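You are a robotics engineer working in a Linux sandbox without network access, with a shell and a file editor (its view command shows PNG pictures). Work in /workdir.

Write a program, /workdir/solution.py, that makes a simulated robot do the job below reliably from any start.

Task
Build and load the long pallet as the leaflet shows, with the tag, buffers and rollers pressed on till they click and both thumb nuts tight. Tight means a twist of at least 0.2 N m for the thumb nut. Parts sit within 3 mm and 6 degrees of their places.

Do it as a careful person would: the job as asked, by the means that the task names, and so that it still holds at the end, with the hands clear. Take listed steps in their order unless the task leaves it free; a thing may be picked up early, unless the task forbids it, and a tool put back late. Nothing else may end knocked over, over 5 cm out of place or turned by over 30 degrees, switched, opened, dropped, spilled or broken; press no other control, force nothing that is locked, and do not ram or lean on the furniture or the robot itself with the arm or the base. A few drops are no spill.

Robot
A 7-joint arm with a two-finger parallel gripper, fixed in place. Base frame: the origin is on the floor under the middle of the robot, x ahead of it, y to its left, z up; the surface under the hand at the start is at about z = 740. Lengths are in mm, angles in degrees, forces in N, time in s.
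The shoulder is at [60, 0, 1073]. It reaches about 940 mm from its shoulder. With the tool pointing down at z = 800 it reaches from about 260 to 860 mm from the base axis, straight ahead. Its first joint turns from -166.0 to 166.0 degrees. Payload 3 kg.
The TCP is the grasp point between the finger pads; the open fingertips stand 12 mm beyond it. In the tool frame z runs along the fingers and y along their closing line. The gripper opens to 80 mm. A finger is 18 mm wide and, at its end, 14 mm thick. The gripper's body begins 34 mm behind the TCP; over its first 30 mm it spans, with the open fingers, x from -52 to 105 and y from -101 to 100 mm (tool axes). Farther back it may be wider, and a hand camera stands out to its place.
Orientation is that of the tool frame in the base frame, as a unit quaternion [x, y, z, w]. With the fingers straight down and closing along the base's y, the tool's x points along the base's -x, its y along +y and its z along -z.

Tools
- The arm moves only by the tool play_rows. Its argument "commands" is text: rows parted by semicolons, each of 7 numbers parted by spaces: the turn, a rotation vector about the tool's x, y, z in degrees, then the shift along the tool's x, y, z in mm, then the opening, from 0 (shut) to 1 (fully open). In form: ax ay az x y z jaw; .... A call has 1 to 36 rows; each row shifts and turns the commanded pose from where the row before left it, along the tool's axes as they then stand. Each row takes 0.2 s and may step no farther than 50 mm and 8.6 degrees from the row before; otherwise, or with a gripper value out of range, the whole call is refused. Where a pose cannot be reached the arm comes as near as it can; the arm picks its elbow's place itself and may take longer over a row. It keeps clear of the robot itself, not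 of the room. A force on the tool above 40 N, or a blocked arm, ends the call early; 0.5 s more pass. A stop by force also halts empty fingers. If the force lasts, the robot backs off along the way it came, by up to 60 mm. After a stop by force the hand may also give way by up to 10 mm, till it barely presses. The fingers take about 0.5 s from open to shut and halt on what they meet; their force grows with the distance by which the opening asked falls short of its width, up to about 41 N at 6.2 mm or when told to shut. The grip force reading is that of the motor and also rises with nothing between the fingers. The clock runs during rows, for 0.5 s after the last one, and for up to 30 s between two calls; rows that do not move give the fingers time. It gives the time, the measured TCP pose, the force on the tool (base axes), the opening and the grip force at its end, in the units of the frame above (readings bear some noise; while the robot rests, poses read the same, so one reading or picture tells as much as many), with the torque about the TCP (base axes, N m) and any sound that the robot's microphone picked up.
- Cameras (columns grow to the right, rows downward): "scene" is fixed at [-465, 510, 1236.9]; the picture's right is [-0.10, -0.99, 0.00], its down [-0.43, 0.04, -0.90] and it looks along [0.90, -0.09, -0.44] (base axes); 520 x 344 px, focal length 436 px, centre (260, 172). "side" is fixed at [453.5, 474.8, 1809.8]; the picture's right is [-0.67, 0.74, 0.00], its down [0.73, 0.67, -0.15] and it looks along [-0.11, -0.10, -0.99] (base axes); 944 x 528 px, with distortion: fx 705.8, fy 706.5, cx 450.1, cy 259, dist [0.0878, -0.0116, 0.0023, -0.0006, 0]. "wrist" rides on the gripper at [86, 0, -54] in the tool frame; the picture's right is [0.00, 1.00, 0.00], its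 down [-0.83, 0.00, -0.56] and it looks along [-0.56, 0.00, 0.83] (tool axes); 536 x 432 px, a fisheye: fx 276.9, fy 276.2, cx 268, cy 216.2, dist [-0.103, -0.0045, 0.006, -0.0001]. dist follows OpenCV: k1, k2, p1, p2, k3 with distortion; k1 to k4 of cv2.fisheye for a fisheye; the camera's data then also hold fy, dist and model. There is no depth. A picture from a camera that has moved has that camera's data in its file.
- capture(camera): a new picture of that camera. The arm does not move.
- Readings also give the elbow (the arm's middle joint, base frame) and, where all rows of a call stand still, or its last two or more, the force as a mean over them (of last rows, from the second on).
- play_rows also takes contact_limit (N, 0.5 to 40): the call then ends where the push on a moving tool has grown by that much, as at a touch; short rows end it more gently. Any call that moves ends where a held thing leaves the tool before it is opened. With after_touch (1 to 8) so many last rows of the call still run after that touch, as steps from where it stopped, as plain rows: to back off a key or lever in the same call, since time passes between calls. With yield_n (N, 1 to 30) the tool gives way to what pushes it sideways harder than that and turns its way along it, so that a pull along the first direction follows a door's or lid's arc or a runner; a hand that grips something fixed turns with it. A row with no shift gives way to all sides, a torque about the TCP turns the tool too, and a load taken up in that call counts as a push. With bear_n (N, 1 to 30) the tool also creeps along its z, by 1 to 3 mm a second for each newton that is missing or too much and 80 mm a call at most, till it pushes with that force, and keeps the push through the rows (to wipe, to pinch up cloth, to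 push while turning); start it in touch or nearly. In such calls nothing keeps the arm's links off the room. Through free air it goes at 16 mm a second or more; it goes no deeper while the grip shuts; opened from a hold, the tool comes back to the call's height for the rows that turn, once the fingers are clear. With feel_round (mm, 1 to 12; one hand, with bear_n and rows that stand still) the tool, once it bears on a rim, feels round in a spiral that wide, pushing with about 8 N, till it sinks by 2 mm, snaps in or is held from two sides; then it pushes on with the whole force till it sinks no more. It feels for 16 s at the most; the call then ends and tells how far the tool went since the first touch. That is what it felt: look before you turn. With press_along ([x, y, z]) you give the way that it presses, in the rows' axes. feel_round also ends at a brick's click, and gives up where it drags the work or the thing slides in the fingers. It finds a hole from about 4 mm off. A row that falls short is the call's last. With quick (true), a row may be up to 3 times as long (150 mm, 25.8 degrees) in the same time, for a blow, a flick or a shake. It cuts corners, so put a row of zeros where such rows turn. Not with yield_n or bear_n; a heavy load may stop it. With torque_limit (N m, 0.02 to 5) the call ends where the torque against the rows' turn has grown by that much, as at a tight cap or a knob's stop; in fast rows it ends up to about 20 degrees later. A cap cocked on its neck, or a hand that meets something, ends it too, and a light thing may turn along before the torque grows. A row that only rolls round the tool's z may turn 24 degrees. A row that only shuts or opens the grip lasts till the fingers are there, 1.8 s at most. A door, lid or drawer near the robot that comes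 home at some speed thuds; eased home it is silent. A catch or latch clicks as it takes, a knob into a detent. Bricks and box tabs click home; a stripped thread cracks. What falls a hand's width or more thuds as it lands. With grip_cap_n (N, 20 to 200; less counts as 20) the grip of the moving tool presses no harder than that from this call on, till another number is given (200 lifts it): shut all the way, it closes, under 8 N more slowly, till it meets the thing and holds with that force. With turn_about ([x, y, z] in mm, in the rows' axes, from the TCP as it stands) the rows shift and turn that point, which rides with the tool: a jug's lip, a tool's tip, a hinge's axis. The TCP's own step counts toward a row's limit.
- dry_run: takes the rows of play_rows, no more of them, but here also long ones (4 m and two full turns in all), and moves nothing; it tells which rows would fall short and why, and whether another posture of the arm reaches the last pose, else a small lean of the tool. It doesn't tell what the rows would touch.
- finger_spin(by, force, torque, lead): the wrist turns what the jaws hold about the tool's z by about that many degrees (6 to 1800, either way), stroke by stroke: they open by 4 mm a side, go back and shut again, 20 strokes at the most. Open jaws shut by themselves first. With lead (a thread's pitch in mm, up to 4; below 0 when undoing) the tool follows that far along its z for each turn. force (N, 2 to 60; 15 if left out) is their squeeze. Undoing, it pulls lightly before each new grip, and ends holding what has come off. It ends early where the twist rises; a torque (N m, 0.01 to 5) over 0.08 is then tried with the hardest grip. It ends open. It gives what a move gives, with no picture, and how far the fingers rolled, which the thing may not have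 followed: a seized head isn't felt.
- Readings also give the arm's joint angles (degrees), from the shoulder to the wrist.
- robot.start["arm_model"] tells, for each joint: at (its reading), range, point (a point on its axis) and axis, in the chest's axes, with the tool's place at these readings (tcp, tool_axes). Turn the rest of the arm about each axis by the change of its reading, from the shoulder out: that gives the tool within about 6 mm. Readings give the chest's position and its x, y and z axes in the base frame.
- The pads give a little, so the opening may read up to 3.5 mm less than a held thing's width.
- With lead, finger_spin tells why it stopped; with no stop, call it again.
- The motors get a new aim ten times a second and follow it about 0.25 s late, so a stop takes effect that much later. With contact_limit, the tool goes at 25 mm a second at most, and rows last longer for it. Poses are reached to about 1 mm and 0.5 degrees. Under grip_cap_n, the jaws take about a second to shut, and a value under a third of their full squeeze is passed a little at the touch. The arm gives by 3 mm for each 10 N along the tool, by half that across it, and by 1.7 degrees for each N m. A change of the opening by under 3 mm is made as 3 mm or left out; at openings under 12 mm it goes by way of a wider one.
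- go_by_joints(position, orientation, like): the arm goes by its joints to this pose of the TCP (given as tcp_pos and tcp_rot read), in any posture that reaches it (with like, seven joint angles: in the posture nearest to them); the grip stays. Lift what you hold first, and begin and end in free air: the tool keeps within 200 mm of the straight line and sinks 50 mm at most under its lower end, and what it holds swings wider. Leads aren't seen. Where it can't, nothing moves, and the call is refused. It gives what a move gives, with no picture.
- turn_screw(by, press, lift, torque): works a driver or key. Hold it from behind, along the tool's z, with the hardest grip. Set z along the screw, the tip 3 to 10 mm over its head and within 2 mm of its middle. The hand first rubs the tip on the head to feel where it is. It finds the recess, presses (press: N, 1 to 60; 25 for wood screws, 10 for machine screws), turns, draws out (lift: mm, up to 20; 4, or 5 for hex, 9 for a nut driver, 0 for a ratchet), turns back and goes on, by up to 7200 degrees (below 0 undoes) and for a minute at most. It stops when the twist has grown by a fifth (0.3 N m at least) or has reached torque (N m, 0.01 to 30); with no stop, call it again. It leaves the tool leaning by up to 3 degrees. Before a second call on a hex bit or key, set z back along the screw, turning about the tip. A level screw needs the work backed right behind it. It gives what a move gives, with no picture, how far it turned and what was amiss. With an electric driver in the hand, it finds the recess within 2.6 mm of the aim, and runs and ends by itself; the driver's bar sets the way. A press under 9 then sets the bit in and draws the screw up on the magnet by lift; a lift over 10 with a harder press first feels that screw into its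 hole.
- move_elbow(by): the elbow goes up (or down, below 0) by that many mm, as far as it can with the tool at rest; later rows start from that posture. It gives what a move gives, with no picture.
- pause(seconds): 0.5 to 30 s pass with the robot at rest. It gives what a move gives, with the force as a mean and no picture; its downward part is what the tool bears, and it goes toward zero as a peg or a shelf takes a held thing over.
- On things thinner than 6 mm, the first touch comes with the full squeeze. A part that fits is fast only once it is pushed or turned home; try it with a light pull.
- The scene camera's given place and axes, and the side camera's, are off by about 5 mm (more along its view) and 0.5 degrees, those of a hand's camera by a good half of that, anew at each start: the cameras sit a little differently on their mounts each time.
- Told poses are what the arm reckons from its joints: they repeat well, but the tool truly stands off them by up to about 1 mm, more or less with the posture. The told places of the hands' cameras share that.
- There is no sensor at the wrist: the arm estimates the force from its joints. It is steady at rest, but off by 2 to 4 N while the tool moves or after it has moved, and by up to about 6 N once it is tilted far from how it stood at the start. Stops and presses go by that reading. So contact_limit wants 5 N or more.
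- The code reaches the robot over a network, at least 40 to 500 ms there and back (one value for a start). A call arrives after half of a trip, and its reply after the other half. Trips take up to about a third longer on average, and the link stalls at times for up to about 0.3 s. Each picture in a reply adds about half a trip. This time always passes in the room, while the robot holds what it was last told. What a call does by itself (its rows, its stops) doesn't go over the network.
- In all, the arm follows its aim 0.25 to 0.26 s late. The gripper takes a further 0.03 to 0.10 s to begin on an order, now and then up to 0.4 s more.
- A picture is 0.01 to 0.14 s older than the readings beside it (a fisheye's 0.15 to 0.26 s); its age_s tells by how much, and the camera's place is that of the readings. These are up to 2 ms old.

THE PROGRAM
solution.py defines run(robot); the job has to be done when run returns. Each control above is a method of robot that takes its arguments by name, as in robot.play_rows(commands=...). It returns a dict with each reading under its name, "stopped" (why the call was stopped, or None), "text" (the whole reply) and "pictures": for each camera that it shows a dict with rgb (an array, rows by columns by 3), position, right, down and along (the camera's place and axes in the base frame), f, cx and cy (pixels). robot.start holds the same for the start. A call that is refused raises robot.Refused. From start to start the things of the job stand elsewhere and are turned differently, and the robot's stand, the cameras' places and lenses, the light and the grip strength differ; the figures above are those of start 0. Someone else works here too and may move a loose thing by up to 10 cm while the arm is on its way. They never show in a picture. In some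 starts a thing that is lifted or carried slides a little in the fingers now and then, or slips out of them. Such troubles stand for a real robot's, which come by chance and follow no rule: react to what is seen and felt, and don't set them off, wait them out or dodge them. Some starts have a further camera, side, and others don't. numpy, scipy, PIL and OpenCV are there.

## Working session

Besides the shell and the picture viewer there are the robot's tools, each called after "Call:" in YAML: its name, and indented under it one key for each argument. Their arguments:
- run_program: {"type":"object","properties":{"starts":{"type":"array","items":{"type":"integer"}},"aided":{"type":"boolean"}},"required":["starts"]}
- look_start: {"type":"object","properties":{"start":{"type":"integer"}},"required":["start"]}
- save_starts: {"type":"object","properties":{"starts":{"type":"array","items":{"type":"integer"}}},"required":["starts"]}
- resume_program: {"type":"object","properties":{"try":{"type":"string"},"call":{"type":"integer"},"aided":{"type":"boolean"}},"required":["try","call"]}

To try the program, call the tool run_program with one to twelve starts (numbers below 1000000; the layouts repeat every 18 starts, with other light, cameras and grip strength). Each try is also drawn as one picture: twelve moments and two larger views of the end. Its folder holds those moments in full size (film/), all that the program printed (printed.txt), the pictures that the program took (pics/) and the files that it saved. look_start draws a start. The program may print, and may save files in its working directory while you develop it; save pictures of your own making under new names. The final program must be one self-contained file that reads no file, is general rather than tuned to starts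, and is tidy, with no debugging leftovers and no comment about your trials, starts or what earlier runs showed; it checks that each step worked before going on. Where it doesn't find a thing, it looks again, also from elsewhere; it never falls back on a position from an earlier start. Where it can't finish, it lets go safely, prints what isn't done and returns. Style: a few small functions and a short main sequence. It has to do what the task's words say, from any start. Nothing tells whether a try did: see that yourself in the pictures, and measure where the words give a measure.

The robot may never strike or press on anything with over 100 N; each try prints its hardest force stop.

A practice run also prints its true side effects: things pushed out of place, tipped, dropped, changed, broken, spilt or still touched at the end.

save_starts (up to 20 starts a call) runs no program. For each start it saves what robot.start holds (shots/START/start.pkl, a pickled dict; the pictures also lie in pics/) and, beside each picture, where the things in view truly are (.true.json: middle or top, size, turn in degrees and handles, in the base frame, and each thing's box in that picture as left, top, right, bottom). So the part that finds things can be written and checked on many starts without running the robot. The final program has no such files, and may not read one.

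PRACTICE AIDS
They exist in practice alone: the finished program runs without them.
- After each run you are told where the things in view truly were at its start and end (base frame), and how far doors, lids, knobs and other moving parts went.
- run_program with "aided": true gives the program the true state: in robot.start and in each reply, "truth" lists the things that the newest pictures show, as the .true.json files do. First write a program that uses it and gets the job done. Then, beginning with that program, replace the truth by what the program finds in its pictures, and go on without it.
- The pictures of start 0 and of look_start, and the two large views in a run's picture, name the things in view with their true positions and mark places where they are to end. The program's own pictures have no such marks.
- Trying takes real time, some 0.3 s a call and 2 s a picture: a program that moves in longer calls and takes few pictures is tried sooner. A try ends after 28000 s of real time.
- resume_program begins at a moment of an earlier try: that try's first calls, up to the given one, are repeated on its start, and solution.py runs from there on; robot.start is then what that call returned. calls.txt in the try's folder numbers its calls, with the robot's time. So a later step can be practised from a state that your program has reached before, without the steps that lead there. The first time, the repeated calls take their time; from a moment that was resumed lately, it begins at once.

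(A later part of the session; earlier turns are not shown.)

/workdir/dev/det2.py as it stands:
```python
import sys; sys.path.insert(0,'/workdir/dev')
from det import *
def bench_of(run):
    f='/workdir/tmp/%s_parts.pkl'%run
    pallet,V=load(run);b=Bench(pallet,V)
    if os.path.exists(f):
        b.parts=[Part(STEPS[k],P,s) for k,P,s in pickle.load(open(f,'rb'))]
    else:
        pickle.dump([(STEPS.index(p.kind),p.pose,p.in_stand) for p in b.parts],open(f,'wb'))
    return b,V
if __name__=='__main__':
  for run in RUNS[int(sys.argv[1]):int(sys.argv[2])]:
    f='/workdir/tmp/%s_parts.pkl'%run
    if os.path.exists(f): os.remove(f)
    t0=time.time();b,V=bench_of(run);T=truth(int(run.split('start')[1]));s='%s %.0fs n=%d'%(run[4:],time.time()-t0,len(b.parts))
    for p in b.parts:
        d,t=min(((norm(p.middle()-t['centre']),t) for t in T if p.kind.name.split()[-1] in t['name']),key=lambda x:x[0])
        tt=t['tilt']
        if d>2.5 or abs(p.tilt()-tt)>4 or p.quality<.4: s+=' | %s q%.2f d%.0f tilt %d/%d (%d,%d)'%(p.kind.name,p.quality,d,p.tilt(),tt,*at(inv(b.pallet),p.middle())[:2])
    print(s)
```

```bash
cd /workdir; cat src/57_lost.py src/60_plan.py
```

```text
# ---------------------------------------------------------------- finding a part that fell or was moved

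def novelty(view, earlier, pallet):
    """How much each pixel differs from an earlier view from the same place, from 0 to 1."""
    points = at(pallet, grid(np.arange(-500, 501, 25), np.arange(-250, 151, 25), [-10]).reshape(-1, 3))
    points = points[view.shows(at(inv(view.eye), points))]
    warp, _ = cv2.estimateAffine2D(*(v.pixels(at(inv(v.eye), points)) for v in (earlier, view)))
    old = np.log(cv2.warpAffine(earlier.rgb, warp, view.rgb.shape[1::-1], borderMode=cv2.BORDER_REPLICATE) + 8)
    new = np.log(view.rgb + 8)
    new -= np.median((new - old)[50:380, 80:450], (0, 1))
    change = np.maximum(new - cv2.dilate(old, None), cv2.erode(old, None) - new).max(2)
    return np.clip((change - 0.03) / 0.2, 0, 1)


def silhouettes(view, parts, margin):
    """The pixels that the parts take up, with a margin in mm."""
    mask = np.zeros(view.rgb.shape[:2], np.uint8)
    for part in parts:
        points = at(inv(view.eye) @ part.pose, part.outline().edges[:, :3])
        fill(mask, view.pixels(points[:, None] + np.c_[disc(2 * margin, n=8), np.zeros(8)]).reshape(-1, 2)[:, ::-1], 1)
    return mask > 0


class Changes:
    """Where the bench looks other than at first, as a part of that kind would make it, and no known part does."""

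    def __init__(self, bench, views, kind):
        self.bench, self.views, self.kind, self.terrain, self.maps = bench, views, kind, bench.terrain(), []
        for view, earlier in zip(views, bench.first_views):
            known = silhouettes(view, bench.first_parts, 7) | silhouettes(view, bench.parts, 3)
            if np.hypot(*kind.tint[:2]) > 0.3:
                like = likeness(bench.tints(view.rgb), kind.tint)
                layers = like * np.maximum(novelty(view, earlier, bench.pallet), known), np.ones_like(like)
            else:
                layers = novelty(view, earlier, bench.pallet) * ~known, 1.0 - known
            self.maps.append(np.dstack(layers).astype(np.float32))

    def amount(self, points):
        """How far the views agree that something new is at each of a sheet of points in the pallet's frame."""
        total = 0
        for view, layers in zip(self.views, self.maps):
            q = at(inv(view.eye) @ self.bench.pallet, points)
            px = view.pixels(q).astype(np.float32)
            total = total + cv2.remap(layers, px, None, cv2.INTER_LINEAR) * view.shows(q)[..., None]
        return total[..., 0] / (total[..., 1] + 0.7)

    def tops(self, points):
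        return self.terrain.under(self.terrain.near, points[..., :2] - Terrain.CORNER)

    def spots(self):
        """Where the part may lie, in the pallet's frame, the likeliest first."""
        points = grid(np.arange(-560.0, 560, 2), np.arange(self.bench.table_edge, 200, 2), [0])[:, :, 0]
        points[..., 2] = self.tops(points) + min(self.kind.shape.size()) / 2
        score = cv2.GaussianBlur(self.amount(points), (0, 0), np.median(self.kind.shape.size()) / 6)
        return [points[i] for i in peaks(score, 0.15, 4)]

    def poses(self, spot, count=48):
        """Poses near the spot in which the part fills what has changed, each found by a random climb."""
        shape, random = self.kind.shape, np.random.default_rng(0)
        reach = norm(shape.size()) / 2
        cell = max(1.5, reach / 25)
        across = np.arange(-1.6 * reach - 8, 1.6 * reach + 8, cell)
        points = grid(spot[0] + across, spot[1] + across, np.arange(TABLE_TOP - 3, 55, cell))
        amounts = self.amount(points.reshape(len(across), -1, 3)).reshape(points.shape[:3])
        amounts[points[..., 2] < self.tops(points) - 1] = -0.3
        skin = random.choice(shape.skin(3), 120) - shape.middle()

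        def best(turns, places):
            p = skin @ turns.swapaxes(-1, -2) + places[..., None, :]
            cells = np.rint((p - points[0, 0, 0]) / cell).astype(int).clip(0, np.array(amounts.shape) - 1)
            afloat = np.maximum((p[..., 2] - self.tops(p)).min(-1) - 2, 0)
            k = (amounts[tuple(np.moveaxis(cells, -1, 0))].mean(-1) - afloat / 30).argmax(1)
            return turns[range(count), k], places[range(count), k]

        def turned(vectors):
            return Rotation.from_rotvec(vectors.reshape(-1, 3), degrees=True).as_matrix().reshape(*vectors.shape, 3)

        rests = random.choice([(0, 0, 0), *self.kind.rests], (count, 1)) + random.normal(0, 1, (count, 150, 3)) * random.choice([2, 25], (count, 1, 1))
        turns, places = best(turned(random.uniform(0, 360, (count, 150, 1)) * UP) @ turned(rests),
                             spot + random.normal(0, reach / 4, (count, 150, 3)).clip(-2 * reach, 2 * reach) * (1, 1, 0.6))
        for size in np.geomspace(1, 0.15, 10):
            jolts = size * random.normal(0, 1, (2, count, 30, 3)) * (np.arange(30) > 0)[:, None]
            turns, places = best(turned(jolts[0] * 150 / reach) @ turns[:, None], jolts[1] * 3 + places[:, None])
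        poses = np.tile(np.eye(4), (count, 1, 1))
        poses[:, :3, :3], poses[:, :3, 3] = turns, places - turns @ shape.middle()
        return self.bench.pallet @ poses

    def filling(self, pose):
        return self.amount(at(inv(self.bench.pallet) @ pose, self.kind.shape.skin(4))[None]).mean()

    def identify(self, spot, close):
        """The part as it lies at the spot, by the close views of it, or None."""
        shape, covers = self.kind.shape, self.bench.things()
        fits = [fit(close, shape, pose, (4, 4, 4, 15, 15, 15), (10, 7, 5, 3, 2), covers) for pose in self.poses(spot)]
        best = [pose for pose, _ in sorted(fits, key=lambda f: -f[1])[:4]]
        flip = frame(shape.middle(), OVER) @ frame(-shape.middle())
        fits = [fit(close, shape, pose @ turn, (2, 2, 2, 8, 8, 8), covers=covers) for pose in best for turn in (np.eye(4), flip)]
        self.fits = fits
        pose, quality = max(fits, key=lambda f: f[1])
        return Part(self.kind, pose, views=tuple(close), quality=quality, fallen=True) if quality > 0.3 else None


# ---------------------------------------------------------------- planning how to take and set a part

PLAYS, PLAY_COSTS = np.array([14, 8, 4.5]), (0, 1, 3)  # how much wider than the part the fingers come down
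TIP_HEIGHTS = (1, 2.5, 6, 9.5, 14, 19.5)  # of the fingertips over the lowest point of a part
RELEASE = 5.0  # how far they open to let go


@dataclass(eq=False)
class Hold:
    """A way to hold a part."""
    part: Part
    held: np.ndarray  # the part's pose in the tool's frame
    width: float
    cost: float
    sense: int = 1  # -1 where the fingers press outward
    grazes: bool = False  # the fingertips come so low that they have to feel for the ground
    opening: float = 80.0

    def tool(self, pose=None):
        """The tool's pose that has the part at this pose, or where it lies."""
        return (self.part.pose if pose is None else pose) @ inv(self.held)


@lru_cache(None)
def finger_skin(opening):
    return finger_shape(opening).skin(5)


def pose_costs(poses, opening, terrain, finger_terrain):
    """How awkward each tool pose is; infinite where the arm doesn't reach it or the hand would touch something."""
    spare, turn = slack(poses), YAW_PLAY - np.abs(wound(poses))
    cost = np.maximum(25 - spare, 0) / 8 + np.maximum(40 - turn, 0) / 20 + (lean_of(poses) / 20) ** 2
    cost[(spare < 7) | (turn < 5) | (norm(wrist_from_shoulder(poses)[:, :2], axis=1) < 260)] = np.inf
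    fingers = finger_skin(round(opening))
    for heights, points, least, easy in ((finger_terrain.near, fingers, 0.5, 0), (terrain.wide, HAND, 3, 15),
                                         (finger_terrain.wide, fingers, -99, 0)):
        able = np.isfinite(cost)
        room = terrain.room(heights, poses[able], points)
        cost[able] += np.where(room < least, np.inf, np.clip(easy - room, 0, 12) / 6)
    return cost


def levelled(part):
    """The part's pose, turned within its symmetry so that z is not downward and a round part's y is level."""
    kind, pose = part.kind, part.pose
    if kind.flips and pose[2, 2] < 0:
        pose = pose @ kind.turns()[-1]
    return pose @ spin(bearing(pose[2, :2])) if kind.is_round else pose


def grasp_for(kind, pitch, offset, floors):
    """The tool's pose in the part's frame: on its middle, but with the fingertips over the floors.

    Also tells how long a stretch of the part then lies between the pads.
    """
    grasp, heights = frame(turn=(0, pitch, 0)) @ DOWN, np.arange(kind.waist + 0.5, kind.shape.size()[2])
    grasp[:3, 3] = offset, 0, heights.mean()
    for up, height in floors * 2:
        grasp[:3, 3] += up * max(0, height - (at(grasp, [(-9, 0, FINGERTIP), (9, 0, FINGERTIP)]) @ up).min())
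    x, _, z = at(inv(grasp), np.outer(heights, UP) + (offset, 0, 0)).T
    return grasp, np.sum((np.abs(x) < 8.5) & (-7 < z) & (z < 10.5))


def holds(part, for_seat):
    """All ways to hold the part, to fit it or just to set it down."""
    kind, level = part.kind, levelled(part)
    for azimuth in range(0, 360, 15 if kind.is_round else 90):
        pose, corners = level @ spin(azimuth), at(spin(-azimuth), kind.shape.corners())
        (length, width, _), up = np.ptp(corners, axis=0).round(), pose[2, :3] * (1, 0, 1)
        if width > 50 or norm(up) < 0.92:
            continue
        up, upright = up / norm(up), bearing(up[[2, 0]])
        span = 8 * int((length / 72 if for_seat else length / 16 - 1.5) * (length > 50))
        for pitch, offset in product(np.arange(-60, 61, 5) + 5 * round(upright / 5), range(-span, span + 1, 8)):
            if for_seat and abs(pitch) > kind.most_lean():
                continue
            floor, last = (UP, kind.tip if for_seat else 2.5), None
            if abs(upright) > 135:
                floor = (np.sign(np.sin(np.radians(pitch))) * np.eye(3)[0], 2.5 - length / 2)
            for height in TIP_HEIGHTS[int(np.ptp(corners @ up) > 12):]:
                grasp, bite = grasp_for(kind, pitch, offset, [(up, (corners @ up).min() + height), floor])
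                if bite >= 5 and not np.array_equal(grasp, last):
                    cost = max(10 - bite, 0) / 2 + abs(offset) / 12 + max(18 - length, 0) / 4 * (not kind.is_round)
                    yield Hold(part, inv(pose @ grasp) @ part.pose, width, cost, grazes=height < 2)
                last = grasp


def nest_holds(block):
    """Ways to hold a block from within its nest, for where there is no room or reach to grip it across."""
    for yaw, lean in product((90, -90), range(-45, 46, 5)):
        grasp = hand_pose((0, 0, 0), yaw, lean)
        tips = at(grasp, [(-9, 0, FINGERTIP), (9, 0, FINGERTIP)])
        lowest = tips[:, 2].min()
        grasp[:3, 3] = 0, -tips[tips[:, 2] < lowest + 4, 1].mean(), NEST_FLOOR + 1.5 - lowest
        yield Hold(block, inv(grasp), 61, 0, sense=-1, grazes=True)


def pickable(ways, now, terrain, finger_terrain):
    """Those of the holds that the hand can take, the easiest first."""
    found = []
    for width, sense in {(hold.width, hold.sense) for hold in ways}:
        alike = [hold for hold in ways if hold.width == width]
        poses, openings = np.array([hold.tool() for hold in alike]), width + sense * PLAYS
        costs = np.array([pose_costs(poses, opening, terrain, finger_terrain) for opening in openings]).T + PLAY_COSTS
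        found += [replace(hold, cost=hold.cost + c.min() + turn / 120, opening=openings[c.argmin()])
                  for hold, c, turn in zip(alike, costs, np.abs(wound(poses) - wound(now)))]
    return sorted((hold for hold in found if hold.cost < np.inf), key=lambda hold: hold.cost)


def seat_poses(hold, seat, terrain):
    """The tool poses that have the held part on that seat, and their costs."""
    poses = np.array([hold.tool(terrain.pallet @ frame(seat) @ turn) for turn in hold.part.kind.turns()])
    lean = lean_of(poses)
    return poses, np.where(lean < hold.part.kind.most_lean() + 12, (lean / 15) ** 2, np.inf)


def spare_poses(hold, terrain):
    """Tool poses that set the held part on a free spot, and their costs.

    It is to stand upright there, or else to lie: if it is upside down now, or can't stand by itself.
    """
    leans = np.arange(-50, 51, 5)
    tilts = np.array([replace(hold.part, pose=hand_pose((0, 0, 0), 0, lean) @ hold.held).tilt() for lean in leans])
    askew = np.abs(tilts - 90 * (hold.part.tilt() > (45 if hold.part.kind.stand else 135)))
    costs = np.where(askew < 28, askew / 2, np.inf)
    spots = grid(np.arange(-320, 321, 20), np.arange(-150, 31, 15), [BOARD_TOP]).reshape(-1, 3)
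    spots = spots[norm((at(terrain.pallet, spots) - SHOULDER)[:, :2], axis=1) < 770]
    all_poses, all_costs = np.zeros((0, 4, 4)), np.zeros(0)
    for k, yaw in product(np.argsort(costs + (leans / 20) ** 2)[:3], range(0, 360, 30)):
        if costs[k] < np.inf:
            tool = hand_pose((0, 0, 0), yaw, leans[k])
            points = at(tool @ hold.held, hold.part.kind.shape.edges[::5, :3])
            tool[:3, 3] = -np.r_[points.mean(0)[:2], at(tool @ hold.held, hold.part.kind.shape.corners())[:, 2].min()]
            clear = terrain.under(terrain.clear, spots[:, None, :2] + (points + tool[:3, 3])[:, :2] - terrain.CORNER).min(1)
            poses = terrain.pallet @ np.array([shifted(tool, spot) for spot in spots[clear > 8]]).reshape(-1, 4, 4)
            way = norm(poses[:, :3, 3] - hold.part.middle(), axis=1)
            all_poses = np.vstack([all_poses, poses])
            all_costs = np.r_[all_costs, costs[k] + np.maximum(30 - clear[clear > 8], 0) / 5 + way / 100]
    best = np.argsort(all_costs)[:600]
    return all_poses[best], all_costs[best]


def goals(hold, seat, now, terrain):
    """Costs and tool poses for putting the held part on the seat or, with no seat, on a free spot; the best first."""
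    poses, costs = seat_poses(hold, seat, terrain) if seat else spare_poses(hold, terrain)
    costs = costs + pose_costs(poses, hold.width + RELEASE, terrain, terrain) + np.abs(wound(poses) - wound(now)) / 120
    return [(costs[k], poses[k]) for k in np.argsort(costs) if costs[k] < np.inf]


def plans(bench, part, seat, now):
    """A few good ways to bring the part to the seat or to a free spot, as (cost, hold, goal of the tool)."""
    around, found = bench.terrain(without=part), []
    ways = list(holds(part, seat is not None))
    if part.kind is BLOCK and seat is None and part.tilt() < 25:
        ways += nest_holds(part)
    for hold in pickable(ways, now, bench.terrain(), around):
        if len(found) > (5 if seat else 15) and (seat is None or hold.cost > min(map(first, found))):
            break
        found += [(hold.cost + cost, hold, goal) for cost, goal in goals(hold, seat, hold.tool(), around)[:1]]
    return found


def spare_goal(bench, hold, seat, now):
    """The tool's pose for setting the held part down, if it can be, where it is easy to take for the seat."""
    options = []
    for cost, goal in goals(hold, None, now, bench.terrain()):
        if len(options) < 16 and all(hold.part.kind.shape.apart(goal, other) > 25 for _, other in options):
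            part = replace(hold.part, pose=goal @ hold.held)
            onward = plans(bench, replace(part, pose=bench.settled(part)), seat, goal)
            options.append((cost + min(map(first, onward), default=50), goal))
    return min(options, key=first, default=(0, None))[1]
```

```bash
cd /workdir; cat src/70_job.py src/80_main.py; cat dev/drop.py dev/full.py dev/trace.py dev/snap.py dev/rec.py build.sh
```

```text
# ---------------------------------------------------------------- handling parts

SURVEY = [(x, -85, 170) for x in (370, 230, 60, -110, -280)] + [(x, 45, 170) for x in (-230, 20, 280)]
LOOK_FROM = 32.0  # the height over a part from which it is examined before it is gripped


def way_down(tool):
    """The direction nearest to straight down that keeps a part between the fingers."""
    way = tool[:3, 1] * tool[2, 1] - UP
    return way / norm(way)


class Worker:
    """Moves parts about the bench with the arm."""

    def __init__(self, robot):
        self.arm = Arm(robot)
        self.bench = self.hold = None
        self.searches = 0

    def start(self):
        pallet, close = calibrate(self.arm, find_pallet(self.arm))
        views = []
        for pos in SURVEY:
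            self.arm.move(over(pallet, pos))
            views.append(self.arm.look())
        self.bench = Bench(pallet, views, close)

    def look_from(self, pose):
        """A picture from that pose, or from as much higher as the hand needs room."""
        terrain, self.arm.opening = self.bench.terrain(), 80.0
        room = terrain.room(terrain.wide, [pose], np.vstack([HAND, finger_skin(80)]))[0]
        self.travel(nearest_in_reach(shifted(pose, max(8 - room, 0) * UP), 5))
        return self.arm.look()

    def look_round(self, point):
        """Close pictures of a point from three sides."""
        yaw = bearing(point - SHOULDER) + YAW_MIDDLE
        return [self.look_from(nearest_in_reach(hand_pose(point + at(spin(a), (15, 0, 55)), a)))
                for a in yaw + np.array([110, 0, -110])]

    def search(self):
        """Looks for what has changed since the start and, if parts are still lacking then, looks from other places."""
        bench = self.bench
        views = [self.look_from(view.tool) for view in bench.first_views]
        bench.review(views[:len(SURVEY)])
        for kind in filter(bench.lacks, STEPS):
            changes = Changes(bench, views, kind)
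            for spot in changes.spots():
                part = bench.lacks(kind) and changes.identify(spot, self.look_round(at(bench.pallet, spot)))
                if part and bench.doubts(part) < 2 and not any(map(part.overlaps, bench.parts)):
                    bench.parts.append(part)
        if any(map(bench.lacks, STEPS)):
            self.searches += 1
            shift, yaw = ((0, 0), (-70, 20), (70, -20))[self.searches % 3]
            bench.take_stock([self.look_from(over(bench.pallet, (x + shift, y, z), yaw)) for x, y, z in SURVEY])

    def travel(self, target):
        """Goes up, across and down to the target, clear of all that stands on the bench."""
        arm, terrain = self.arm, self.bench.terrain()
        points = [HAND, finger_skin(round(self.hold.width if self.hold else arm.opening))]
        if self.hold:
            points.append(at(self.hold.held, self.hold.part.kind.shape.edges[:, :3]))
        path = np.array([arm.aim, *between(arm.aim, target, 8)])
        heights = np.maximum(terrain.wide, 0) if len(path) > 4 else terrain.wide
        height = (path[:, 2, 3] + 12 - terrain.room(heights, path, np.vstack(points))).max()
        corners = [shifted(T, (height - T[2, 3]) * UP) for T in (arm.aim, target) if height > T[2, 3]]
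        arm.move(*corners, target, step=30 if self.hold else 45)

    def rise(self):
        self.arm.move(shifted(self.arm.pose, -35 * way_down(self.arm.pose)), step=12)

    def choose(self, parts, seat):
        """A hold on one of the parts, and whether it serves for the seat or only to move the part to a better spot."""
        for goal_seat in (seat, None):
            options = [option for part in parts for option in plans(self.bench, part, goal_seat, self.arm.aim)]
            for _, hold, goal in sorted(options, key=first)[:8]:
                if self.arm.reaches(hold.tool(), goal):
                    return hold, goal_seat is not None
        self.bench.parts = [p for p in self.bench.parts if p not in parts]
        self.bench.doubted += parts
        raise Trouble("no way was found to take it")

    def approach(self, kind, seat):
        """Brings the open hand over a part of that kind and looks at it closely. Returns as `choose` does."""
        arm, bench = self.arm, self.bench
        parts = [p for p in bench.parts if p.kind is kind and p.seat is None]
        if not parts:
            raise Trouble("it was not found")
        hold, serves = self.choose([p for p in parts if p.fallen] or parts, seat)
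        for _ in range(3):
            above = shifted(hold.tool(), -LOOK_FROM * way_down(hold.tool()))
            arm.opening = hold.opening
            self.travel(above)
            bench.parts.remove(hold.part)
            part = bench.examine(hold.part, arm.look())
            if part is None:
                bench.doubted.append(hold.part)
                raise Trouble("it was not where it had been seen")
            bench.parts.append(part)
            hold, serves = self.choose([part], seat)
            if norm(hold.tool()[:2, 3] - above[:2, 3]) < 25 and norm(turn_of(inv(above) @ hold.tool())) < 25:
                break
        arm.opening = hold.opening
        self.travel(shifted(hold.tool(), -22 * way_down(hold.tool())))
        return hold, serves

    def reach_down(self, tool):
        """Lowers the open hand to that pose."""
        self.arm.centre(tool, way_down(tool))
        self.arm.push(tool[:3, 3] - self.arm.pose[:3, 3], 8, step=5)
        if norm((self.arm.pose - tool)[:3, 3]) > 3:
            raise Trouble("the fingers met something on their way down")

    def grips(self, hold):
        """Whether the fingers stand as that hold would have them."""
        return -1.5 < hold.sense * (hold.width - self.arm.width) < 4.5

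    def pick(self, hold):
        arm, part = self.arm, hold.part
        self.reach_down(hold.tool())
        if hold.grazes:
            arm.push(-6 * UP, 6, step=1)
            arm.move(shifted(arm.aim, UP))
        arm.grip(0 if hold.sense > 0 else hold.width + 11)
        if not self.grips(hold):
            arm.grip(hold.opening)
            raise Trouble("the fingers did not close on it")
        self.bench.parts.remove(part)
        if part.in_stand:
            self.bench.fixtures.append((part.kind.stand, part.pose))
        off = at(inv(arm.pose), hold.tool()[:3, 3]) * (1, 0, 1)
        self.hold = replace(hold, held=shifted(hold.held, off), part=Part(part.kind, part.pose, quality=part.quality))

    def let_go(self):
        """Opens the fingers a little and lifts the hand clear. Returns the part as it was left."""
        arm, hold, self.hold = self.arm, self.hold, None
        part = replace(hold.part, pose=arm.pose @ hold.held)
        self.bench.parts.append(part)
        arm.aim = arm.pose
        arm.grip(arm.width + hold.sense * (1 + RELEASE))
        self.rise()
        return part

    def set_down(self):
        """Puts the held part on a free spot of the board."""
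        self.travel(shifted(self.arm.aim, 25 * UP))
        goal = spare_goal(self.bench, self.hold, self.bench.free_seat(self.hold.part.kind), self.arm.aim)
        if goal is not None:
            self.travel(shifted(goal, 12 * UP))
        self.arm.push(-(22 if goal is not None else 120) * UP, 6)
        self.let_go()

    def recover(self):
        """Gets the hand free and empty after a step went wrong."""
        self.rise()
        if self.hold and self.grips(self.hold):
            self.set_down()
        self.hold = None

    def leave(self):
        """Lets go of anything held, and takes the hand up and away from the work."""
        for _ in range(3):
            with suppress(Trouble, self.arm.robot.Refused):
                self.recover()
                return self.arm.move(shifted(self.arm.aim, 80 * UP))

    def sight(self):
        """Looks whether the held part has shifted in the fingers. Returns the pallet's pose as seen from here."""
        hold, bench, view = self.hold, self.bench, self.arm.look()
        shape, expected = hold.part.kind.shape, view.tool @ hold.held
        near = fit([view], shape, expected, (0.7, 0.3, 0.7, 0.3, 1.5, 0.3), (3, 2, 1.5), bench.things(), view.tool)
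        far = fit([view], shape, expected, (4, 0.5, 4, 0.5, 10, 0.5), (12, 9, 7, 5, 3, 2, 1.5), bench.things(), view.tool)
        pose, quality = far if far[1] > 1.2 * near[1] else near
        if quality < 0.25 or not self.grips(hold):
            raise Trouble("the part was not seen in the fingers")
        if shape.apart(pose, expected) > 2:
            hold.held = inv(view.tool) @ pose
        covers = [(shape, pose)] + [(p.kind.shape, p.pose) for p in bench.parts]
        return fit([view], PALLET, bench.pallet, (1, 1, 0.5, 0.01, 0.01, 0.3), (3, 2, 1.5), covers)[0]

    def line_up(self, seat):
        """Holds the part just over the mouth of its seat. Returns the tool's pose for the seat."""
        arm, depth = self.arm, self.hold.part.kind.mouth - seat[2]
        for _ in range(3):
            _, goal = min(goals(self.hold, seat, arm.aim, self.bench.terrain()), key=first, default=(0, None))
            if goal is None:
                raise Trouble("it can't be fitted as it is held")
            self.travel(shifted(goal, (depth + 12) * UP))
            held = self.hold.held
            goal = self.sight() @ inv(self.bench.pallet) @ goal
            if self.hold.held is held:
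                arm.move(shifted(goal, (depth + 3.5) * UP), step=10)
                arm.centre(goal, UP)
                return goal
        raise Trouble("it keeps shifting in the fingers")

    def insert(self, seat):
        """Lowers the held part onto its seat, and feels for the way in where it lands on a rim."""
        arm, kind, clicks = self.arm, self.hold.part.kind, self.arm.clicks

        def short(by):
            return arm.pose[2, 3] - bottom > by and arm.clicks == clicks

        for width in (2, 3, 4):
            bottom = self.line_up(seat)[2, 3]
            for force in (6, 7):
                if short(kind.allowance()):
                    arm.push((bottom - 5 - arm.pose[2, 3]) * UP, force, step=1.5)
            if short(kind.allowance()):
                arm.feel(width, kind.force)
            if kind.clicks and arm.clicks == clicks and not short(3):
                arm.push(-14 * UP, kind.force, step=1.5)
            if not short(2.5):
                return
        raise Trouble("it did not go onto its seat")

    def press(self, kind, seat, force):
        """Presses a part down on its seat with the fingertips."""
        arm, terrain, depth = self.arm, self.bench.terrain(), kind.mouth - seat[2]
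        top = self.bench.pallet @ frame(seat) @ frame((0, 0, kind.shape.size()[2] + FINGERTIP))
        poses = np.array([top @ hand_pose((0, 0, 0), yaw, lean) for yaw in range(0, 360, 30) for lean in (-12, 0, 12)])
        arm.opening = 11.0
        costs = pose_costs(shifted(poses, 6 * UP), arm.opening, terrain, terrain) + np.abs(wound(poses) - wound(arm.aim)) / 60
        self.travel(shifted(poses[costs.argmin()], (depth + 6) * UP))
        arm.centre(poses[costs.argmin()], UP)
        arm.push(-(depth + 24) * UP, force, step=1.5)
        self.rise()

    def inspect(self, part):
        """Looks at a part on the pallet from two sides. Returns as `Bench.astray` does."""
        front = at(inv(self.bench.pallet), part.middle()) * (1, 1, 0) + (0, -10, 70)
        return self.bench.astray(part, [self.arm.look(), self.look_from(over(self.bench.pallet, front))])

    def reach_nut(self, stud, height):
        """Puts the open fingers round the head of the nut whose foot is at that height."""
        pos = at(self.bench.pallet, (*stud, height + NUT.tip + FINGERTIP))
        tool = hand_pose(pos, bearing(pos - SHOULDER) + YAW_MIDDLE)
        self.arm.opening = NUT.shape.size()[0] + 10
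        self.travel(shifted(tool, 20 * UP))
        self.reach_down(tool)

    def wring(self):
        """Turns the nut on with the hardest grip. Tells whether it bore the full twist."""
        arm = self.arm
        arm.grip(0)
        bore = abs(arm.width - NUT.shape.size()[0]) < 4 and "torque" in (arm.roll(96, 4, torque_limit=NUT_PROOF) or "")
        if bore:
            arm.roll(20, 5)
        arm.grip(NUT.shape.size()[0] + 10)
        return bore


# ---------------------------------------------------------------- the job

def fit_part(worker, kind, seat):
    """One try at bringing a part of that kind to the seat. Returns the part if it sits there now."""
    arm = worker.arm
    hold, serves = worker.approach(kind, seat)
    worker.pick(hold)
    if not serves:
        worker.set_down()
        return None
    clicks = arm.clicks
    worker.insert(seat)
    part = worker.let_go()
    part.pose, part.seat = worker.bench.pallet @ frame(seat), seat
    for force in (28, 34, None):
        if arm.clicks > clicks:
            return part
        astray = worker.inspect(part)
        if not astray and not kind.clicks:
            return part
        if astray or not force:
            break
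        worker.press(kind, seat, force)
    part.pose, part.seat, part.fallen = (astray or part).pose, None, True
    return None


def fill_seat(worker, kind, seat):
    """Tries till a part of that kind sits on the seat, and returns it."""
    why, lost = "it would not sit properly", False
    for _ in range(12):
        try:
            if lost:
                worker.recover()
                worker.search()
            part, lost = fit_part(worker, kind, seat), False
            if part:
                return part
        except Trouble as trouble:
            why, lost = trouble, True
    raise Trouble(why)


def tighten(worker, nut):
    """Runs the nut down its stud, and proves that it is tight."""
    stud, height = nut.seat[:2], nut.seat[2]
    for _ in range(8):
        worker.reach_nut(stud, max(height, NEST_FLOOR + 2))
        rolled, resisted = worker.arm.screw(1440)
        height -= rolled / 360 * THREAD_PITCH
        tight = (resisted or height < NEST_FLOOR) and worker.wring()
        worker.rise()
        nut.pose = worker.bench.pallet @ frame((*stud, NEST_FLOOR if tight else max(height, NEST_FLOOR)))
        if tight and not worker.inspect(nut):
            return
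    raise Trouble("it did not get tight")


def run(robot):
    worker = Worker(robot)
    to_do = [(kind, seat) for kind in STEPS for seat in kind.seats]
    try:
        worker.start()
        while to_do:
            part = fill_seat(worker, *to_do[0])
            if part.kind is NUT:
                tighten(worker, part)
            to_do.pop(0)
        print("The pallet is built and loaded.")
    except (Trouble, robot.Refused) as why:
        print(f"Stopped at the {to_do[0][0].name}: {why}. Not done: {', '.join(kind.name for kind, _ in to_do)}.")
    worker.leave()

_DROPPED=set();_RNG={}
_line_up=Worker.line_up
def _dline_up(self,seat):
    kind=self.hold.part.kind;key=(kind.name,seat)
    rng=_RNG.setdefault('r',np.random.default_rng(int(abs(self.bench.pallet[:3,3].sum())*1e4)))
    if key not in _DROPPED:
        _DROPPED.add(key)
        if rng.random()<{'tag':.7,'flag':.7,'roller':.35}.get(kind.name,.5): self.arm.dropping=kind.name
    return _line_up(self,seat)
Worker.line_up=_dline_up
_play=Arm.play
def _dplay(self,poses,**o):
    name=getattr(self,'dropping',None)
    if name and not o and len(poses)>3:
        self.dropping=None;rng=_RNG['r'];poses=poses[:36];n=len(poses)
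        k=int(n-1-rng.integers(1,4) if rng.random()<.6 else rng.integers(n//4,n-1))
        rows=self.rows(poses[:k+3]).split('; ');self.opening=min(80,self.width+12)
        rows=rows[:k]+[r.rsplit(' ',1)[0]+' %.3f'%(self.opening/80) for r in rows[k:]]
        self.read(self.robot.play_rows(commands='; '.join(rows)));self.aim=self.pose
        note('DROP',name,k,'of',n);raise Trouble('dropped')
    return _play(self,poses,**o)
Arm.play=_dplay
_fill=fill_seat
_fit=fit_part
class _GiveUp(Exception): pass
def fit_part(worker,kind,seat):
    _RNG['n']+=1
    if _RNG['n']>7: raise _GiveUp
    return _fit(worker,kind,seat)
def fill_seat(worker,kind,seat):
    _RNG['n']=0
    try: r=_fill(worker,kind,seat);note('DONE',kind.name,_RNG['n']);return r
    except (Trouble,_GiveUp) as e:
        note('GAVE UP',kind.name);print('gave up',kind.name);kind.seats=[s for s in kind.seats if s!=seat]
        worker.leave();return Part(TAG,None)
run=snapped(recorded(run))

def _trace(cls,name,fmt):
    f=getattr(cls,name)
    def g(self,*a,**k):
        pre=getattr(getattr(self,'hold',None),'held',None)
        try: r=f(self,*a,**k)
        except Trouble as e:
            if not getattr(e,'noted',0): note('TROUBLE in',name,e);e.noted=1
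            raise
        s=fmt(self,r,pre,*a,**k)
        if s: note(s)
        return r
    setattr(cls,name,g)
_G={}
def _loc(b,p): return at(inv(b.pallet),p.middle()).round(1)
def _ch(s,r,pre,parts,seat):
    h=r[0];return 'plan %s %s cost %.1f lean %d wound %d open %d at %s tilt %d'%(h.part.kind.name,seat if r[1] else 'MOVE',h.cost,lean_of(h.tool()),wound(h.tool()),h.opening,_loc(s.bench,h.part),h.part.tilt())
_trace(Worker,'choose',_ch)
_trace(Bench,'examine',lambda s,r,pre,p,v:'examined None' if r is None else 'examined %s tilt %d'%(r.middle()-p.middle(),r.tilt()))
_trace(Bench,'take_stock',lambda s,r,pre,v:'STOCK '+' '.join('%s(%d,%d)%.2f%s'%(p.kind.name[:3],*_loc(s,p)[:2],p.quality,'/%d'%p.tilt() if p.tilt()>5 else '') for p in s.parts if p.seat is None)+' LACKS '*any(map(s.lacks,STEPS)))
_trace(Bench,'astray',lambda s,r,pre,p,v:'sits %s'%p.kind.name if r is None else 'ASTRAY %s %s tilt %d'%(p.kind.name,r.middle()-p.middle(),r.tilt()))
def _si(s,r,pre):
    h=s.hold;m=h.part.kind.shape.middle()
    return 'sight pallet %s'%at(inv(s.bench.pallet),r[:3,3])+('' if h.held is pre else ' SHIFTED %s %s'%(at(h.held,m)-at(pre,m),turn_of(h.held@inv(pre))))
_trace(Worker,'sight',_si)
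def _lu(s,r,pre,seat): _G['goal']=r;_G['name']=s.hold.part.kind.name;return 'lined %s lean %d'%(_off(s.arm),lean_of(r))
def _off(arm):
    g=_G['goal'];d=(arm.pose-g)[:3,3];x=g[:3,0]*(1,1,0);x/=norm(x);return np.array([d@x,d@g[:3,1],d[2]]).round(1)
_trace(Worker,'line_up',_lu)
_trace(Arm,'push',lambda s,r,pre,by,force,step=0:'I %s push%d %s'%(_G['name'],force,_off(s)) if 'goal' in _G else '')
_trace(Arm,'feel',lambda s,r,pre,w,force:'I %s FEEL%d %s'%(_G['name'],w,_off(s)))
_trace(Worker,'insert',lambda s,r,pre,seat:_G.pop('goal') is None and '')
_trace(Worker,'recover',lambda s,r,pre:'recovered')
_trace(Worker,'set_down',lambda s,r,pre:'SET DOWN at %s'%_loc(s.bench,s.bench.parts[-1]))
_trace(Worker,'press',lambda s,r,pre,k,seat,f:'PRESS %s %d clicks %d'%(k.name,f,s.arm.clicks))
_trace(Arm,'screw',lambda s,r,pre,by:'SPIN %s'%(r,))
_trace(Worker,'wring',lambda s,r,pre:'WRING %s'%r)
_trace(Changes,'spots',lambda s,r,pre:'spots %s %s'%(s.kind.name,np.round(r).tolist()))
_trace(Changes,'identify',lambda s,r,pre,spot,close:'IDENT None' if r is None else 'IDENT %s at %s tilt %d q %.2f'%(r.kind.name,_loc(s.bench,r),r.tilt(),r.quality))
for _n in ('approach','pick','search','inspect','start','let_go','reach_nut'): _trace(Worker,_n,lambda *a,**k:_G.pop('goal',0) is None and '')

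SNAPS=[]
def _p(p): return dict(kind=STEPS.index(p.kind),pose=p.pose.copy(),in_stand=p.in_stand,seat=p.seat,views=[v.call for v in p.views],quality=p.quality,fallen=p.fallen)
_look=Arm.look
def _dlook(self):
    v=_look(self); r=self.robot; v.call=(len(r.log)-1) if 'i' not in vars(r) else r.i
    SNAPS.append(('look',v.call,self.correction,self.mount,self.width)); return v
Arm.look=_dlook
def _wrap(cls,name,info):
    f=getattr(cls,name)
    def g(self,*a,**k):
        b=self if cls is Bench else self.bench
        if not hasattr(b,'white'): return f(self,*a,**k)
        d=dict(pallet=b.pallet.copy(),parts=[_p(p) for p in b.parts],white=b.white,after=SNAPS[-1][1],**info(self,*a))
        SNAPS.append((name,SNAPS[-1][1],d)); return f(self,*a,**k)
    setattr(cls,name,g)
_wrap(Bench,'examine',lambda s,part,view:dict(part=_p(part),view=view.call))
_wrap(Bench,'take_stock',lambda s,views:dict(views=[v.call for v in views]))
_wrap(Bench,'astray',lambda s,part,views:dict(part=_p(part),index=s.parts.index(part),views=[v.call for v in views]))
_wrap(Bench,'review',lambda s,views:dict(views=[v.call for v in views]))
_ci=lambda s:dict(kind=STEPS.index(s.kind),views=[v.call for v in s.views],first=[v.call for v in s.bench.first_views],first_parts=[_p(p) for p in s.bench.first_parts])
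_wrap(Changes,'spots',_ci)
_wrap(Changes,'identify',lambda s,spot,close:dict(spot=spot,close=[v.call for v in close],**_ci(s)))
_wrap(Worker,'choose',lambda s,parts,seat:dict(idx=[s.bench.parts.index(p) for p in parts],seat=seat,now=s.arm.aim.copy(),fixtures=[f[1] for f in s.bench.fixtures[3:]]))
_wrap(Worker,'sight',lambda s,*a:dict(part=_p(s.hold.part),held=s.hold.held.copy()))
_wrap(Worker,'insert',lambda s,seat,*a:dict(part=_p(s.hold.part),held=s.hold.held.copy(),seat=seat))
def snapped(main):
    def run(robot):
        try: main(robot)
        finally: pickle.dump(SNAPS,open('snaps.pkl','wb'))
    return run


# ======== development only
import pickle, traceback
PLAIN=('stopped','text','t','tcp_pos','tcp_rot','force','wrist_torque','gripper_width','grip_force','joint angles','elbow',"joints allow a turn about the tool's z of",'chest position','chest axes','truth','pictures','mean force','stops so far')
class Recorder:
    def __init__(self, robot):
        self._r=robot; self.start=robot.start; self.Refused=robot.Refused; self.log=[('start',{},robot.start)]
    def __getattr__(self, name):
        f=getattr(self._r,name)
        def call(**kw):
            try: r=f(**kw)
            except Exception as e:
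                self.log.append((name,kw,{'refused':str(e),'pictures':{}})); raise
            self.log.append((name,kw,r))
            if name not in ('capture',):
                extra={k.replace('the tool went since the first touch','went'):v for k,v in r.items() if k not in PLAIN and not k.startswith('stopped')}
                opts=' '.join('%s=%s'%(k,np.round(v,2)) for k,v in kw.items() if k!='commands')
                stop=(r['stopped'] or '').replace('stopped in ','').replace('the force on the tool ','').split(';')[0].split(' (')[0][:70]
                note(' #%d'%(len(self.log)-1),name[:4],len(kw.get('commands','').split(';')),opts,'t',r.get('t'),r.get('tcp_pos'),'F',r.get('force'),'w',r.get('gripper_width'),stop,extra or '')
            else: note(' #%d'%(len(self.log)-1),'capture')
            return r
        return call
def note(*a):
    with open('notes.txt','a') as f: print(*a,file=f)
def recorded(main):
    def run(robot):
        np.set_printoptions(suppress=True,linewidth=200,precision=2)
        rec=Recorder(robot)
        try: main(rec)
        finally: pickle.dump(rec.log,open('log.pkl','wb'))
    return run
#!/bin/bash
cd /workdir
cat src/*.py > solution.py
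if [ -n "$1" ]; then cat dev/rec.py "$@" >> solution.py; fi
python3 -m py_compile solution.py
```

```bash
cd /workdir; for s in 54 55 57 58 62 64 66 67 70 71; do echo "== $s"; ls -la runs/018_start$s | awk '{print $5,$9}' | tr '\n' ' '; echo; tail -2 runs/018_start$s/calls.txt | cut -c1-200; done; cat dev/lib.py
```

```text
== 54
  4096 . 4096 .. 6318 calls.txt 4096 film 1414296 film.png 23190 notes.txt 4096 pics 0 printed.txt 84449 solution.py 
303 427.0 s play_rows
304 427.1 s capture
== 55
  4096 . 4096 .. 6764 calls.txt 4096 film 1379491 film.png 24008 notes.txt 12288 pics 0 printed.txt 84449 solution.py 
324 587.7 s play_rows
325 588.2 s capture
== 57
  4096 . 4096 .. 93081 calls.txt 4096 film 1413557 film.png 928159986 log.pkl 288356 notes.txt 98304 pics 203 printed.txt 1971266 snaps.pkl 84449 solution.py 
4072 8360.3 s play_rows
4073 8361.9 s play_rows
== 58
  4096 . 4096 .. 98780 calls.txt 4096 film 1462949 film.png 758461107 log.pkl 291256 notes.txt 102400 pics 219 printed.txt 84449 solution.py 
4323 8604.1 s play_rows
4324 8605.6 s play_rows
== 62
  4096 . 4096 .. 48048 calls.txt 4096 film 1382043 film.png 140481 notes.txt 57344 pics 79 printed.txt 84449 solution.py 
2145 4006.5 s play_rows
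2146 4006.9 s capture
== 64
  4096 . 4096 .. 68776 calls.txt 4096 film 1387691 film.png 309112063 log.pkl 211223 notes.txt 69632 pics 198 printed.txt 84449 solution.py 
3030 5906.6 s play_rows
3031 5908.2 s play_rows
== 66
  4096 . 4096 .. 21931 calls.txt 4096 film 1384166 film.png 227112048 log.pkl 68240 notes.txt 24576 pics 1756 printed.txt 635949 snaps.pkl 84449 solution.py 
1013 2426.6 s play_rows
1014 2428.0 s play_rows
== 67
  4096 . 4096 .. 24171 calls.txt 4096 film 1374231 film.png 73752 notes.txt 36864 pics 28 printed.txt 84449 solution.py 
1111 2268.4 s play_rows
1112 2270.2 s play_rows
== 70
  4096 . 4096 .. 9286 calls.txt 4096 film 1370434 film.png 32253 notes.txt 12288 pics 0 printed.txt 84449 solution.py 
443 750.8 s play_rows
444 751.5 s capture
== 71
  4096 . 4096 .. 13165 calls.txt 4096 film 1456742 film.png 107678995 log.pkl 46910 notes.txt 12288 pics 32 printed.txt 456658 snaps.pkl 84449 solution.py 
617 1452.5 s play_rows
618 1454.2 s play_rows
import glob,pickle,json,sys,time,os
exec(compile(''.join(open(f).read() for f in sorted(glob.glob('/workdir/src/*.py'))),'sol','exec'))
from cam import tagframe
np.set_printoptions(suppress=True,linewidth=200,precision=2)
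def true_pallet(i):
    o,R=tagframe(i%18);return frame(o+R@[-305,57,765],(0,0,-45))
def truth(i):
    T={}
    for c in ['side','wrist','scene']:
        for t in json.load(open(f'/workdir/shots/{i%18}/pics/000_{c}.true.json'))['things']: T[(t['name'],tuple(t['centre']))]=t
    return [t for t in T.values() if 'board' not in t['name']]
def overlay(v,items,k=3,gain=1.3):
    im=cv2.resize(cv2.convertScaleAbs(v.rgb[:,:,::-1],alpha=gain),None,fx=k,fy=k,interpolation=cv2.INTER_CUBIC)
    for sh,P in items:
        T=inv(v.eye)@P;e=sh.seen_edges(inv(T)[:3,3]);q=at(T,e[:,:3]);q=q[v.shows(q)]
        for p in v.pixels(q): cv2.circle(im,tuple(int(round(x)) for x in ((p+.5)*k-.5)*8),5,(0,255,0),-1,cv2.LINE_AA,3)
    return im
def look_at(arm,p):
    r=arm.robot; arm.robot=type('R',(),{'capture':lambda s,**k:{'pictures':{'wrist':p}}})()
    v=arm.look(); arm.robot=r; return v
class Fake:
    def __init__(s,log): s.start=log[0][2]; s.log=log; s.i=0
    def __getattr__(s,n):
        def f(**k): s.i+=1; return s.log[s.i][2]
        return f
def replay(run):
    log=pickle.load(open(glob.glob('/workdir/runs/%s*/log.pkl'%run)[0],'rb'))
    arm=Arm(Fake(log));pallet=calibrate(arm,find_pallet(arm))[0]
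    def view(c):
        while not log[c][2].get('pictures'): c+=1
        k=c
        while 'tcp_pos' not in log[k][2]: k-=1
        arm.read(log[k][2]); return look_at(arm,log[c][2]['pictures']['wrist'])
    return pallet,view,arm
class Run:
    """A recorded run with its snapshots."""
    def __init__(s,name):
        d=glob.glob('/workdir/runs/%s*'%name)[0];s.name=os.path.basename(d)
        s.log=pickle.load(open(d+'/log.pkl','rb'));S=pickle.load(open(d+'/snaps.pkl','rb'))
        s.looks={x[1]:x[2:] for x in S if x[0]=='look'};s.snaps=[x for x in S if x[0]!='look'];s._b=None;s._v={}
    def view(s,c):
        if c not in s._v:
            corr,mount,w=s.looks[c];corr=s.looks[max(s.looks)][0];v=View(s.log[c][2]['pictures']['wrist'],corr);v.tool=v.told@inv(mount);v.covers=[(finger_shape(w,1.5),v.tool)];v.call=c;s._v[c]=v
        return s._v[c]
    def part(s,p): return Part(STEPS[p['kind']],p['pose'].copy(),p['in_stand'],p['seat'],tuple(s.view(c) for c in p['views']),p['quality'],p.get('fallen',False))
    def bench(s,d):
        import copy
        if s._b is None:
            f=[x for x in s.snaps if x[0]=='take_stock'][0][2];s._b=Bench(f['pallet'],[s.view(c) for c in f['views']])
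        b=copy.copy(s._b);b.pallet=d['pallet'];b.fixtures=list(b.fixtures);b.doubted=[];b.parts=[s.part(p) for p in d['parts']];return b
    def of(s,name): return [x[2] for x in s.snaps if x[0]==name]
    def tool(s,c):
        while 'tcp_pos' not in s.log[c][2]: c-=1
        r=s.log[c][2];return frame(r['tcp_pos'],Rotation.from_quat(r['tcp_rot']).as_rotvec(degrees=True))
def crop(v,items,centre,size=320,k=3,text='',gain=1.2):
    im=overlay(v,items,k,gain);c=(v.pixels(at(inv(v.eye),centre))*k).astype(int).clip(0,[im.shape[1],im.shape[0]]);h=size//2
    im=cv2.copyMakeBorder(im,h,h,h,h,0)[c[1]:c[1]+size,c[0]:c[0]+size].copy();cv2.putText(im,text,(4,16),0,.5,(0,0,255),2);return im
def sheet(tiles,n=5,f='/workdir/tmp/a.png'):
    tiles=list(tiles);n=min(n,len(tiles))
    while len(tiles)%n: tiles.append(tiles[0]*0)
    cv2.imwrite(f,np.vstack([np.hstack(tiles[i:i+n]) for i in range(0,len(tiles),n)]))
```

```bash
cd /workdir; for s in 54 55 70; do echo "== $s"; grep -v '^ #' runs/018_start$s/notes.txt | tail -14 | cut -c1-170; tail -4 runs/018_start$s/notes.txt | cut -c1-170; done; df -h /workdir | tail -1; free -g
```

```text
== 54
plan dowel (-62, 29, -10) cost 0.0 lean 0 wound -63 open 22 at [184.9 -56.9  -0.2] tilt 0
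sight pallet [ 0.7   0.29 -0.25]
lined [-0.   0.5 13.6] lean 0
I dowel push6 [-0.   0.3  1. ]
sits dowel
DONE dowel 1
plan dowel (-62, -29, -10) cost 0.1 lean 0 wound -64 open 22 at [240.6 -57.7  -0.2] tilt 0
examined [ 0.09  0.86 -0.  ] tilt 0
plan dowel (-62, -29, -10) cost 0.0 lean 0 wound -66 open 22 at [240.  -57.   -0.2] tilt 0
DROP dowel 13 of 17
TROUBLE in line_up dropped
recovered
spots dowel [[-30.0, -32.0, 4.0], [-104.0, -16.0, 4.0], [222.0, -112.0, -13.0], [180.0, -164.0, -13.0]]
IDENT dowel at [-32.  -32.1  17.6] tilt 0 q 0.57
 #302 capture
 #303 play 15  t 427.0 [381.2, 464.1, 825.1] F [0.3, 0.1, 0.4] w 80.0  
 #304 capture
IDENT dowel at [-32.  -32.1  17.6] tilt 0 q 0.57
== 55
sight pallet [-0.01  0.46  0.16]
lined [-0.  -0.  19.8] lean 0
I roller push6 [-0.2 -0.3 14.4]
I roller push7 [0.4 0.  1.3]
I roller push22 [-0.  -0.  -1.2]
DONE roller 2
plan flag (-40, -60, 0) cost 0.1 lean 0 wound -111 open 19 at [ 305.3 -124.6    2.5] tilt 0
examined [-0.12  0.19  0.  ] tilt 0
plan flag (-40, -60, 0) cost 0.0 lean 0 wound -111 open 19 at [ 305.1 -124.5    2.5] tilt 0
sight pallet [0.03 0.14 0.31]
lined [-0.5 -0.4 12.4] lean 0
I flag push6 [0.2 0.4 0.2]
sits flag
DONE flag 1
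 #324 play 13  t 587.7 [366.5, 481.3, 835.4] F [-0.3, 1.0, 0.6] w 79.7  
 #325 capture
sits flag
DONE flag 1
== 70
recovered
spots flag [[218.0, -106.0, -15.0], [80.0, -158.0, -15.0], [-104.0, -20.0, 3.0], [-98.0, 38.0, 3.0]]
IDENT flag at [ 223.9 -109.6    1.9] tilt 0 q 0.65
spots thumb nut [[288.0, -178.0, -17.0], [438.0, -110.0, -1.0], [-92.0, -4.0, 21.0], [-186.0, -138.0, 7.0]]
IDENT thumb nut at [ 286.2 -179.   -16.7] tilt 6 q 0.64
plan flag (-40, -60, 0) cost 0.2 lean 0 wound -87 open 19 at [ 223.9 -109.6    1.9] tilt 0
examined [-0.2   0.11 -0.03] tilt 0
plan flag (-40, -60, 0) cost 0.0 lean 0 wound -87 open 19 at [ 223.7 -109.6    1.9] tilt 0
sight pallet [0.14 0.24 0.63]
lined [ 0.1 -0.5 12.4] lean 0
I flag push6 [0.4 0.  6.8]
I flag push7 [ 0.4  0.1 -1. ]
sits flag
DONE flag 2
 #443 play 12  t 750.8 [260.7, 517.0, 836.3] F [0.9, 1.7, 1.9] w 80.0  
 #444 capture
sits flag
DONE flag 2
/dev/vda        252G  7.9G   74G  10% /
               total        used        free      shared  buff/cache   available
Mem:               3           0           3           0           0           3
Swap:              0           0           0
```

```bash
cd /workdir; dmesg 2>/dev/null | grep -i -E "oom|killed" | tail -12 | cut -c1-200; cat dev/plan1.py; cat /sys/fs/cgroup/memory.events 2>/dev/null; cat /sys/fs/cgroup/memory.max 2>/dev/null; free -m
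```

```text
import sys; sys.path.insert(0,'/workdir/dev')
from det2 import *
def desc(h,goal,b):
    G=inv(h.held); loc=at(h.held,h.part.kind.shape.middle())
    return 'l%d/%d p%.0f'%(lean_of(h.tool()),lean_of(goal),h.opening-h.width)+(' x%.0f'%loc[0] if abs(loc[0])>6 else '')
for run in RUNS[int(sys.argv[1]):int(sys.argv[2])]:
    b,V=bench_of(run);now=over(b.pallet,(0,0,100));s=run[4:]+':';t0=time.time()
    for kind in STEPS:
        for seat in kind.seats:
            for rep in range(3):
                loose=[p for p in b.parts if p.kind is kind and p.seat is None]
                P=[x for p in loose for x in plans(b,p,seat,now)]
                if P:
                    c,h,g=min(P,key=first);p=h.part
                    if p.in_stand: b.fixtures.append((kind.stand,p.pose));p.in_stand=False
                    if c>3: s+=' | %s %.1f %s'%(kind.name[:5],c,desc(h,g,b))
                    p.pose=g@h.held;p.seat=seat;now=g
                    if kind is NUT: p.pose=shifted(p.pose,-9*UP)
                    break
                P=[x for p in loose for x in plans(b,p,None,now)]
                if not P: s+=' | %s NO PLAN'%kind.name;break
                c,h,g=min(P,key=first);p=h.part;b.parts.remove(p);t1=time.time();g=spare_goal(b,h,seat,h.tool());s+=' [%.1fs]'%(time.time()-t1);b.parts.append(p);t=p.tilt();dd=desc(h,g,b);d=at(inv(b.pallet),(g@h.held)[:3,3])-at(inv(b.pallet),p.pose[:3,3]);p.pose=g@h.held
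                s+=' | %s MOVE %.1f %s tilt %d>%d'%(kind.name[:5],c,dd+' by %d,%d w%d'%(*d[:2],wound(g)),t,p.tilt())
                sp=at(inv(b.pallet),p.middle());p.pose=b.lying(kind,sp,bearing((inv(b.pallet)@p.pose)[:3,0]),(0,0,0))[0].pose
    print(s,'%.0fs'%(time.time()-t0))
               total        used        free      shared  buff/cache   available
Mem:            3984         327        3700          13         161        3657
Swap:              0           0           0
```

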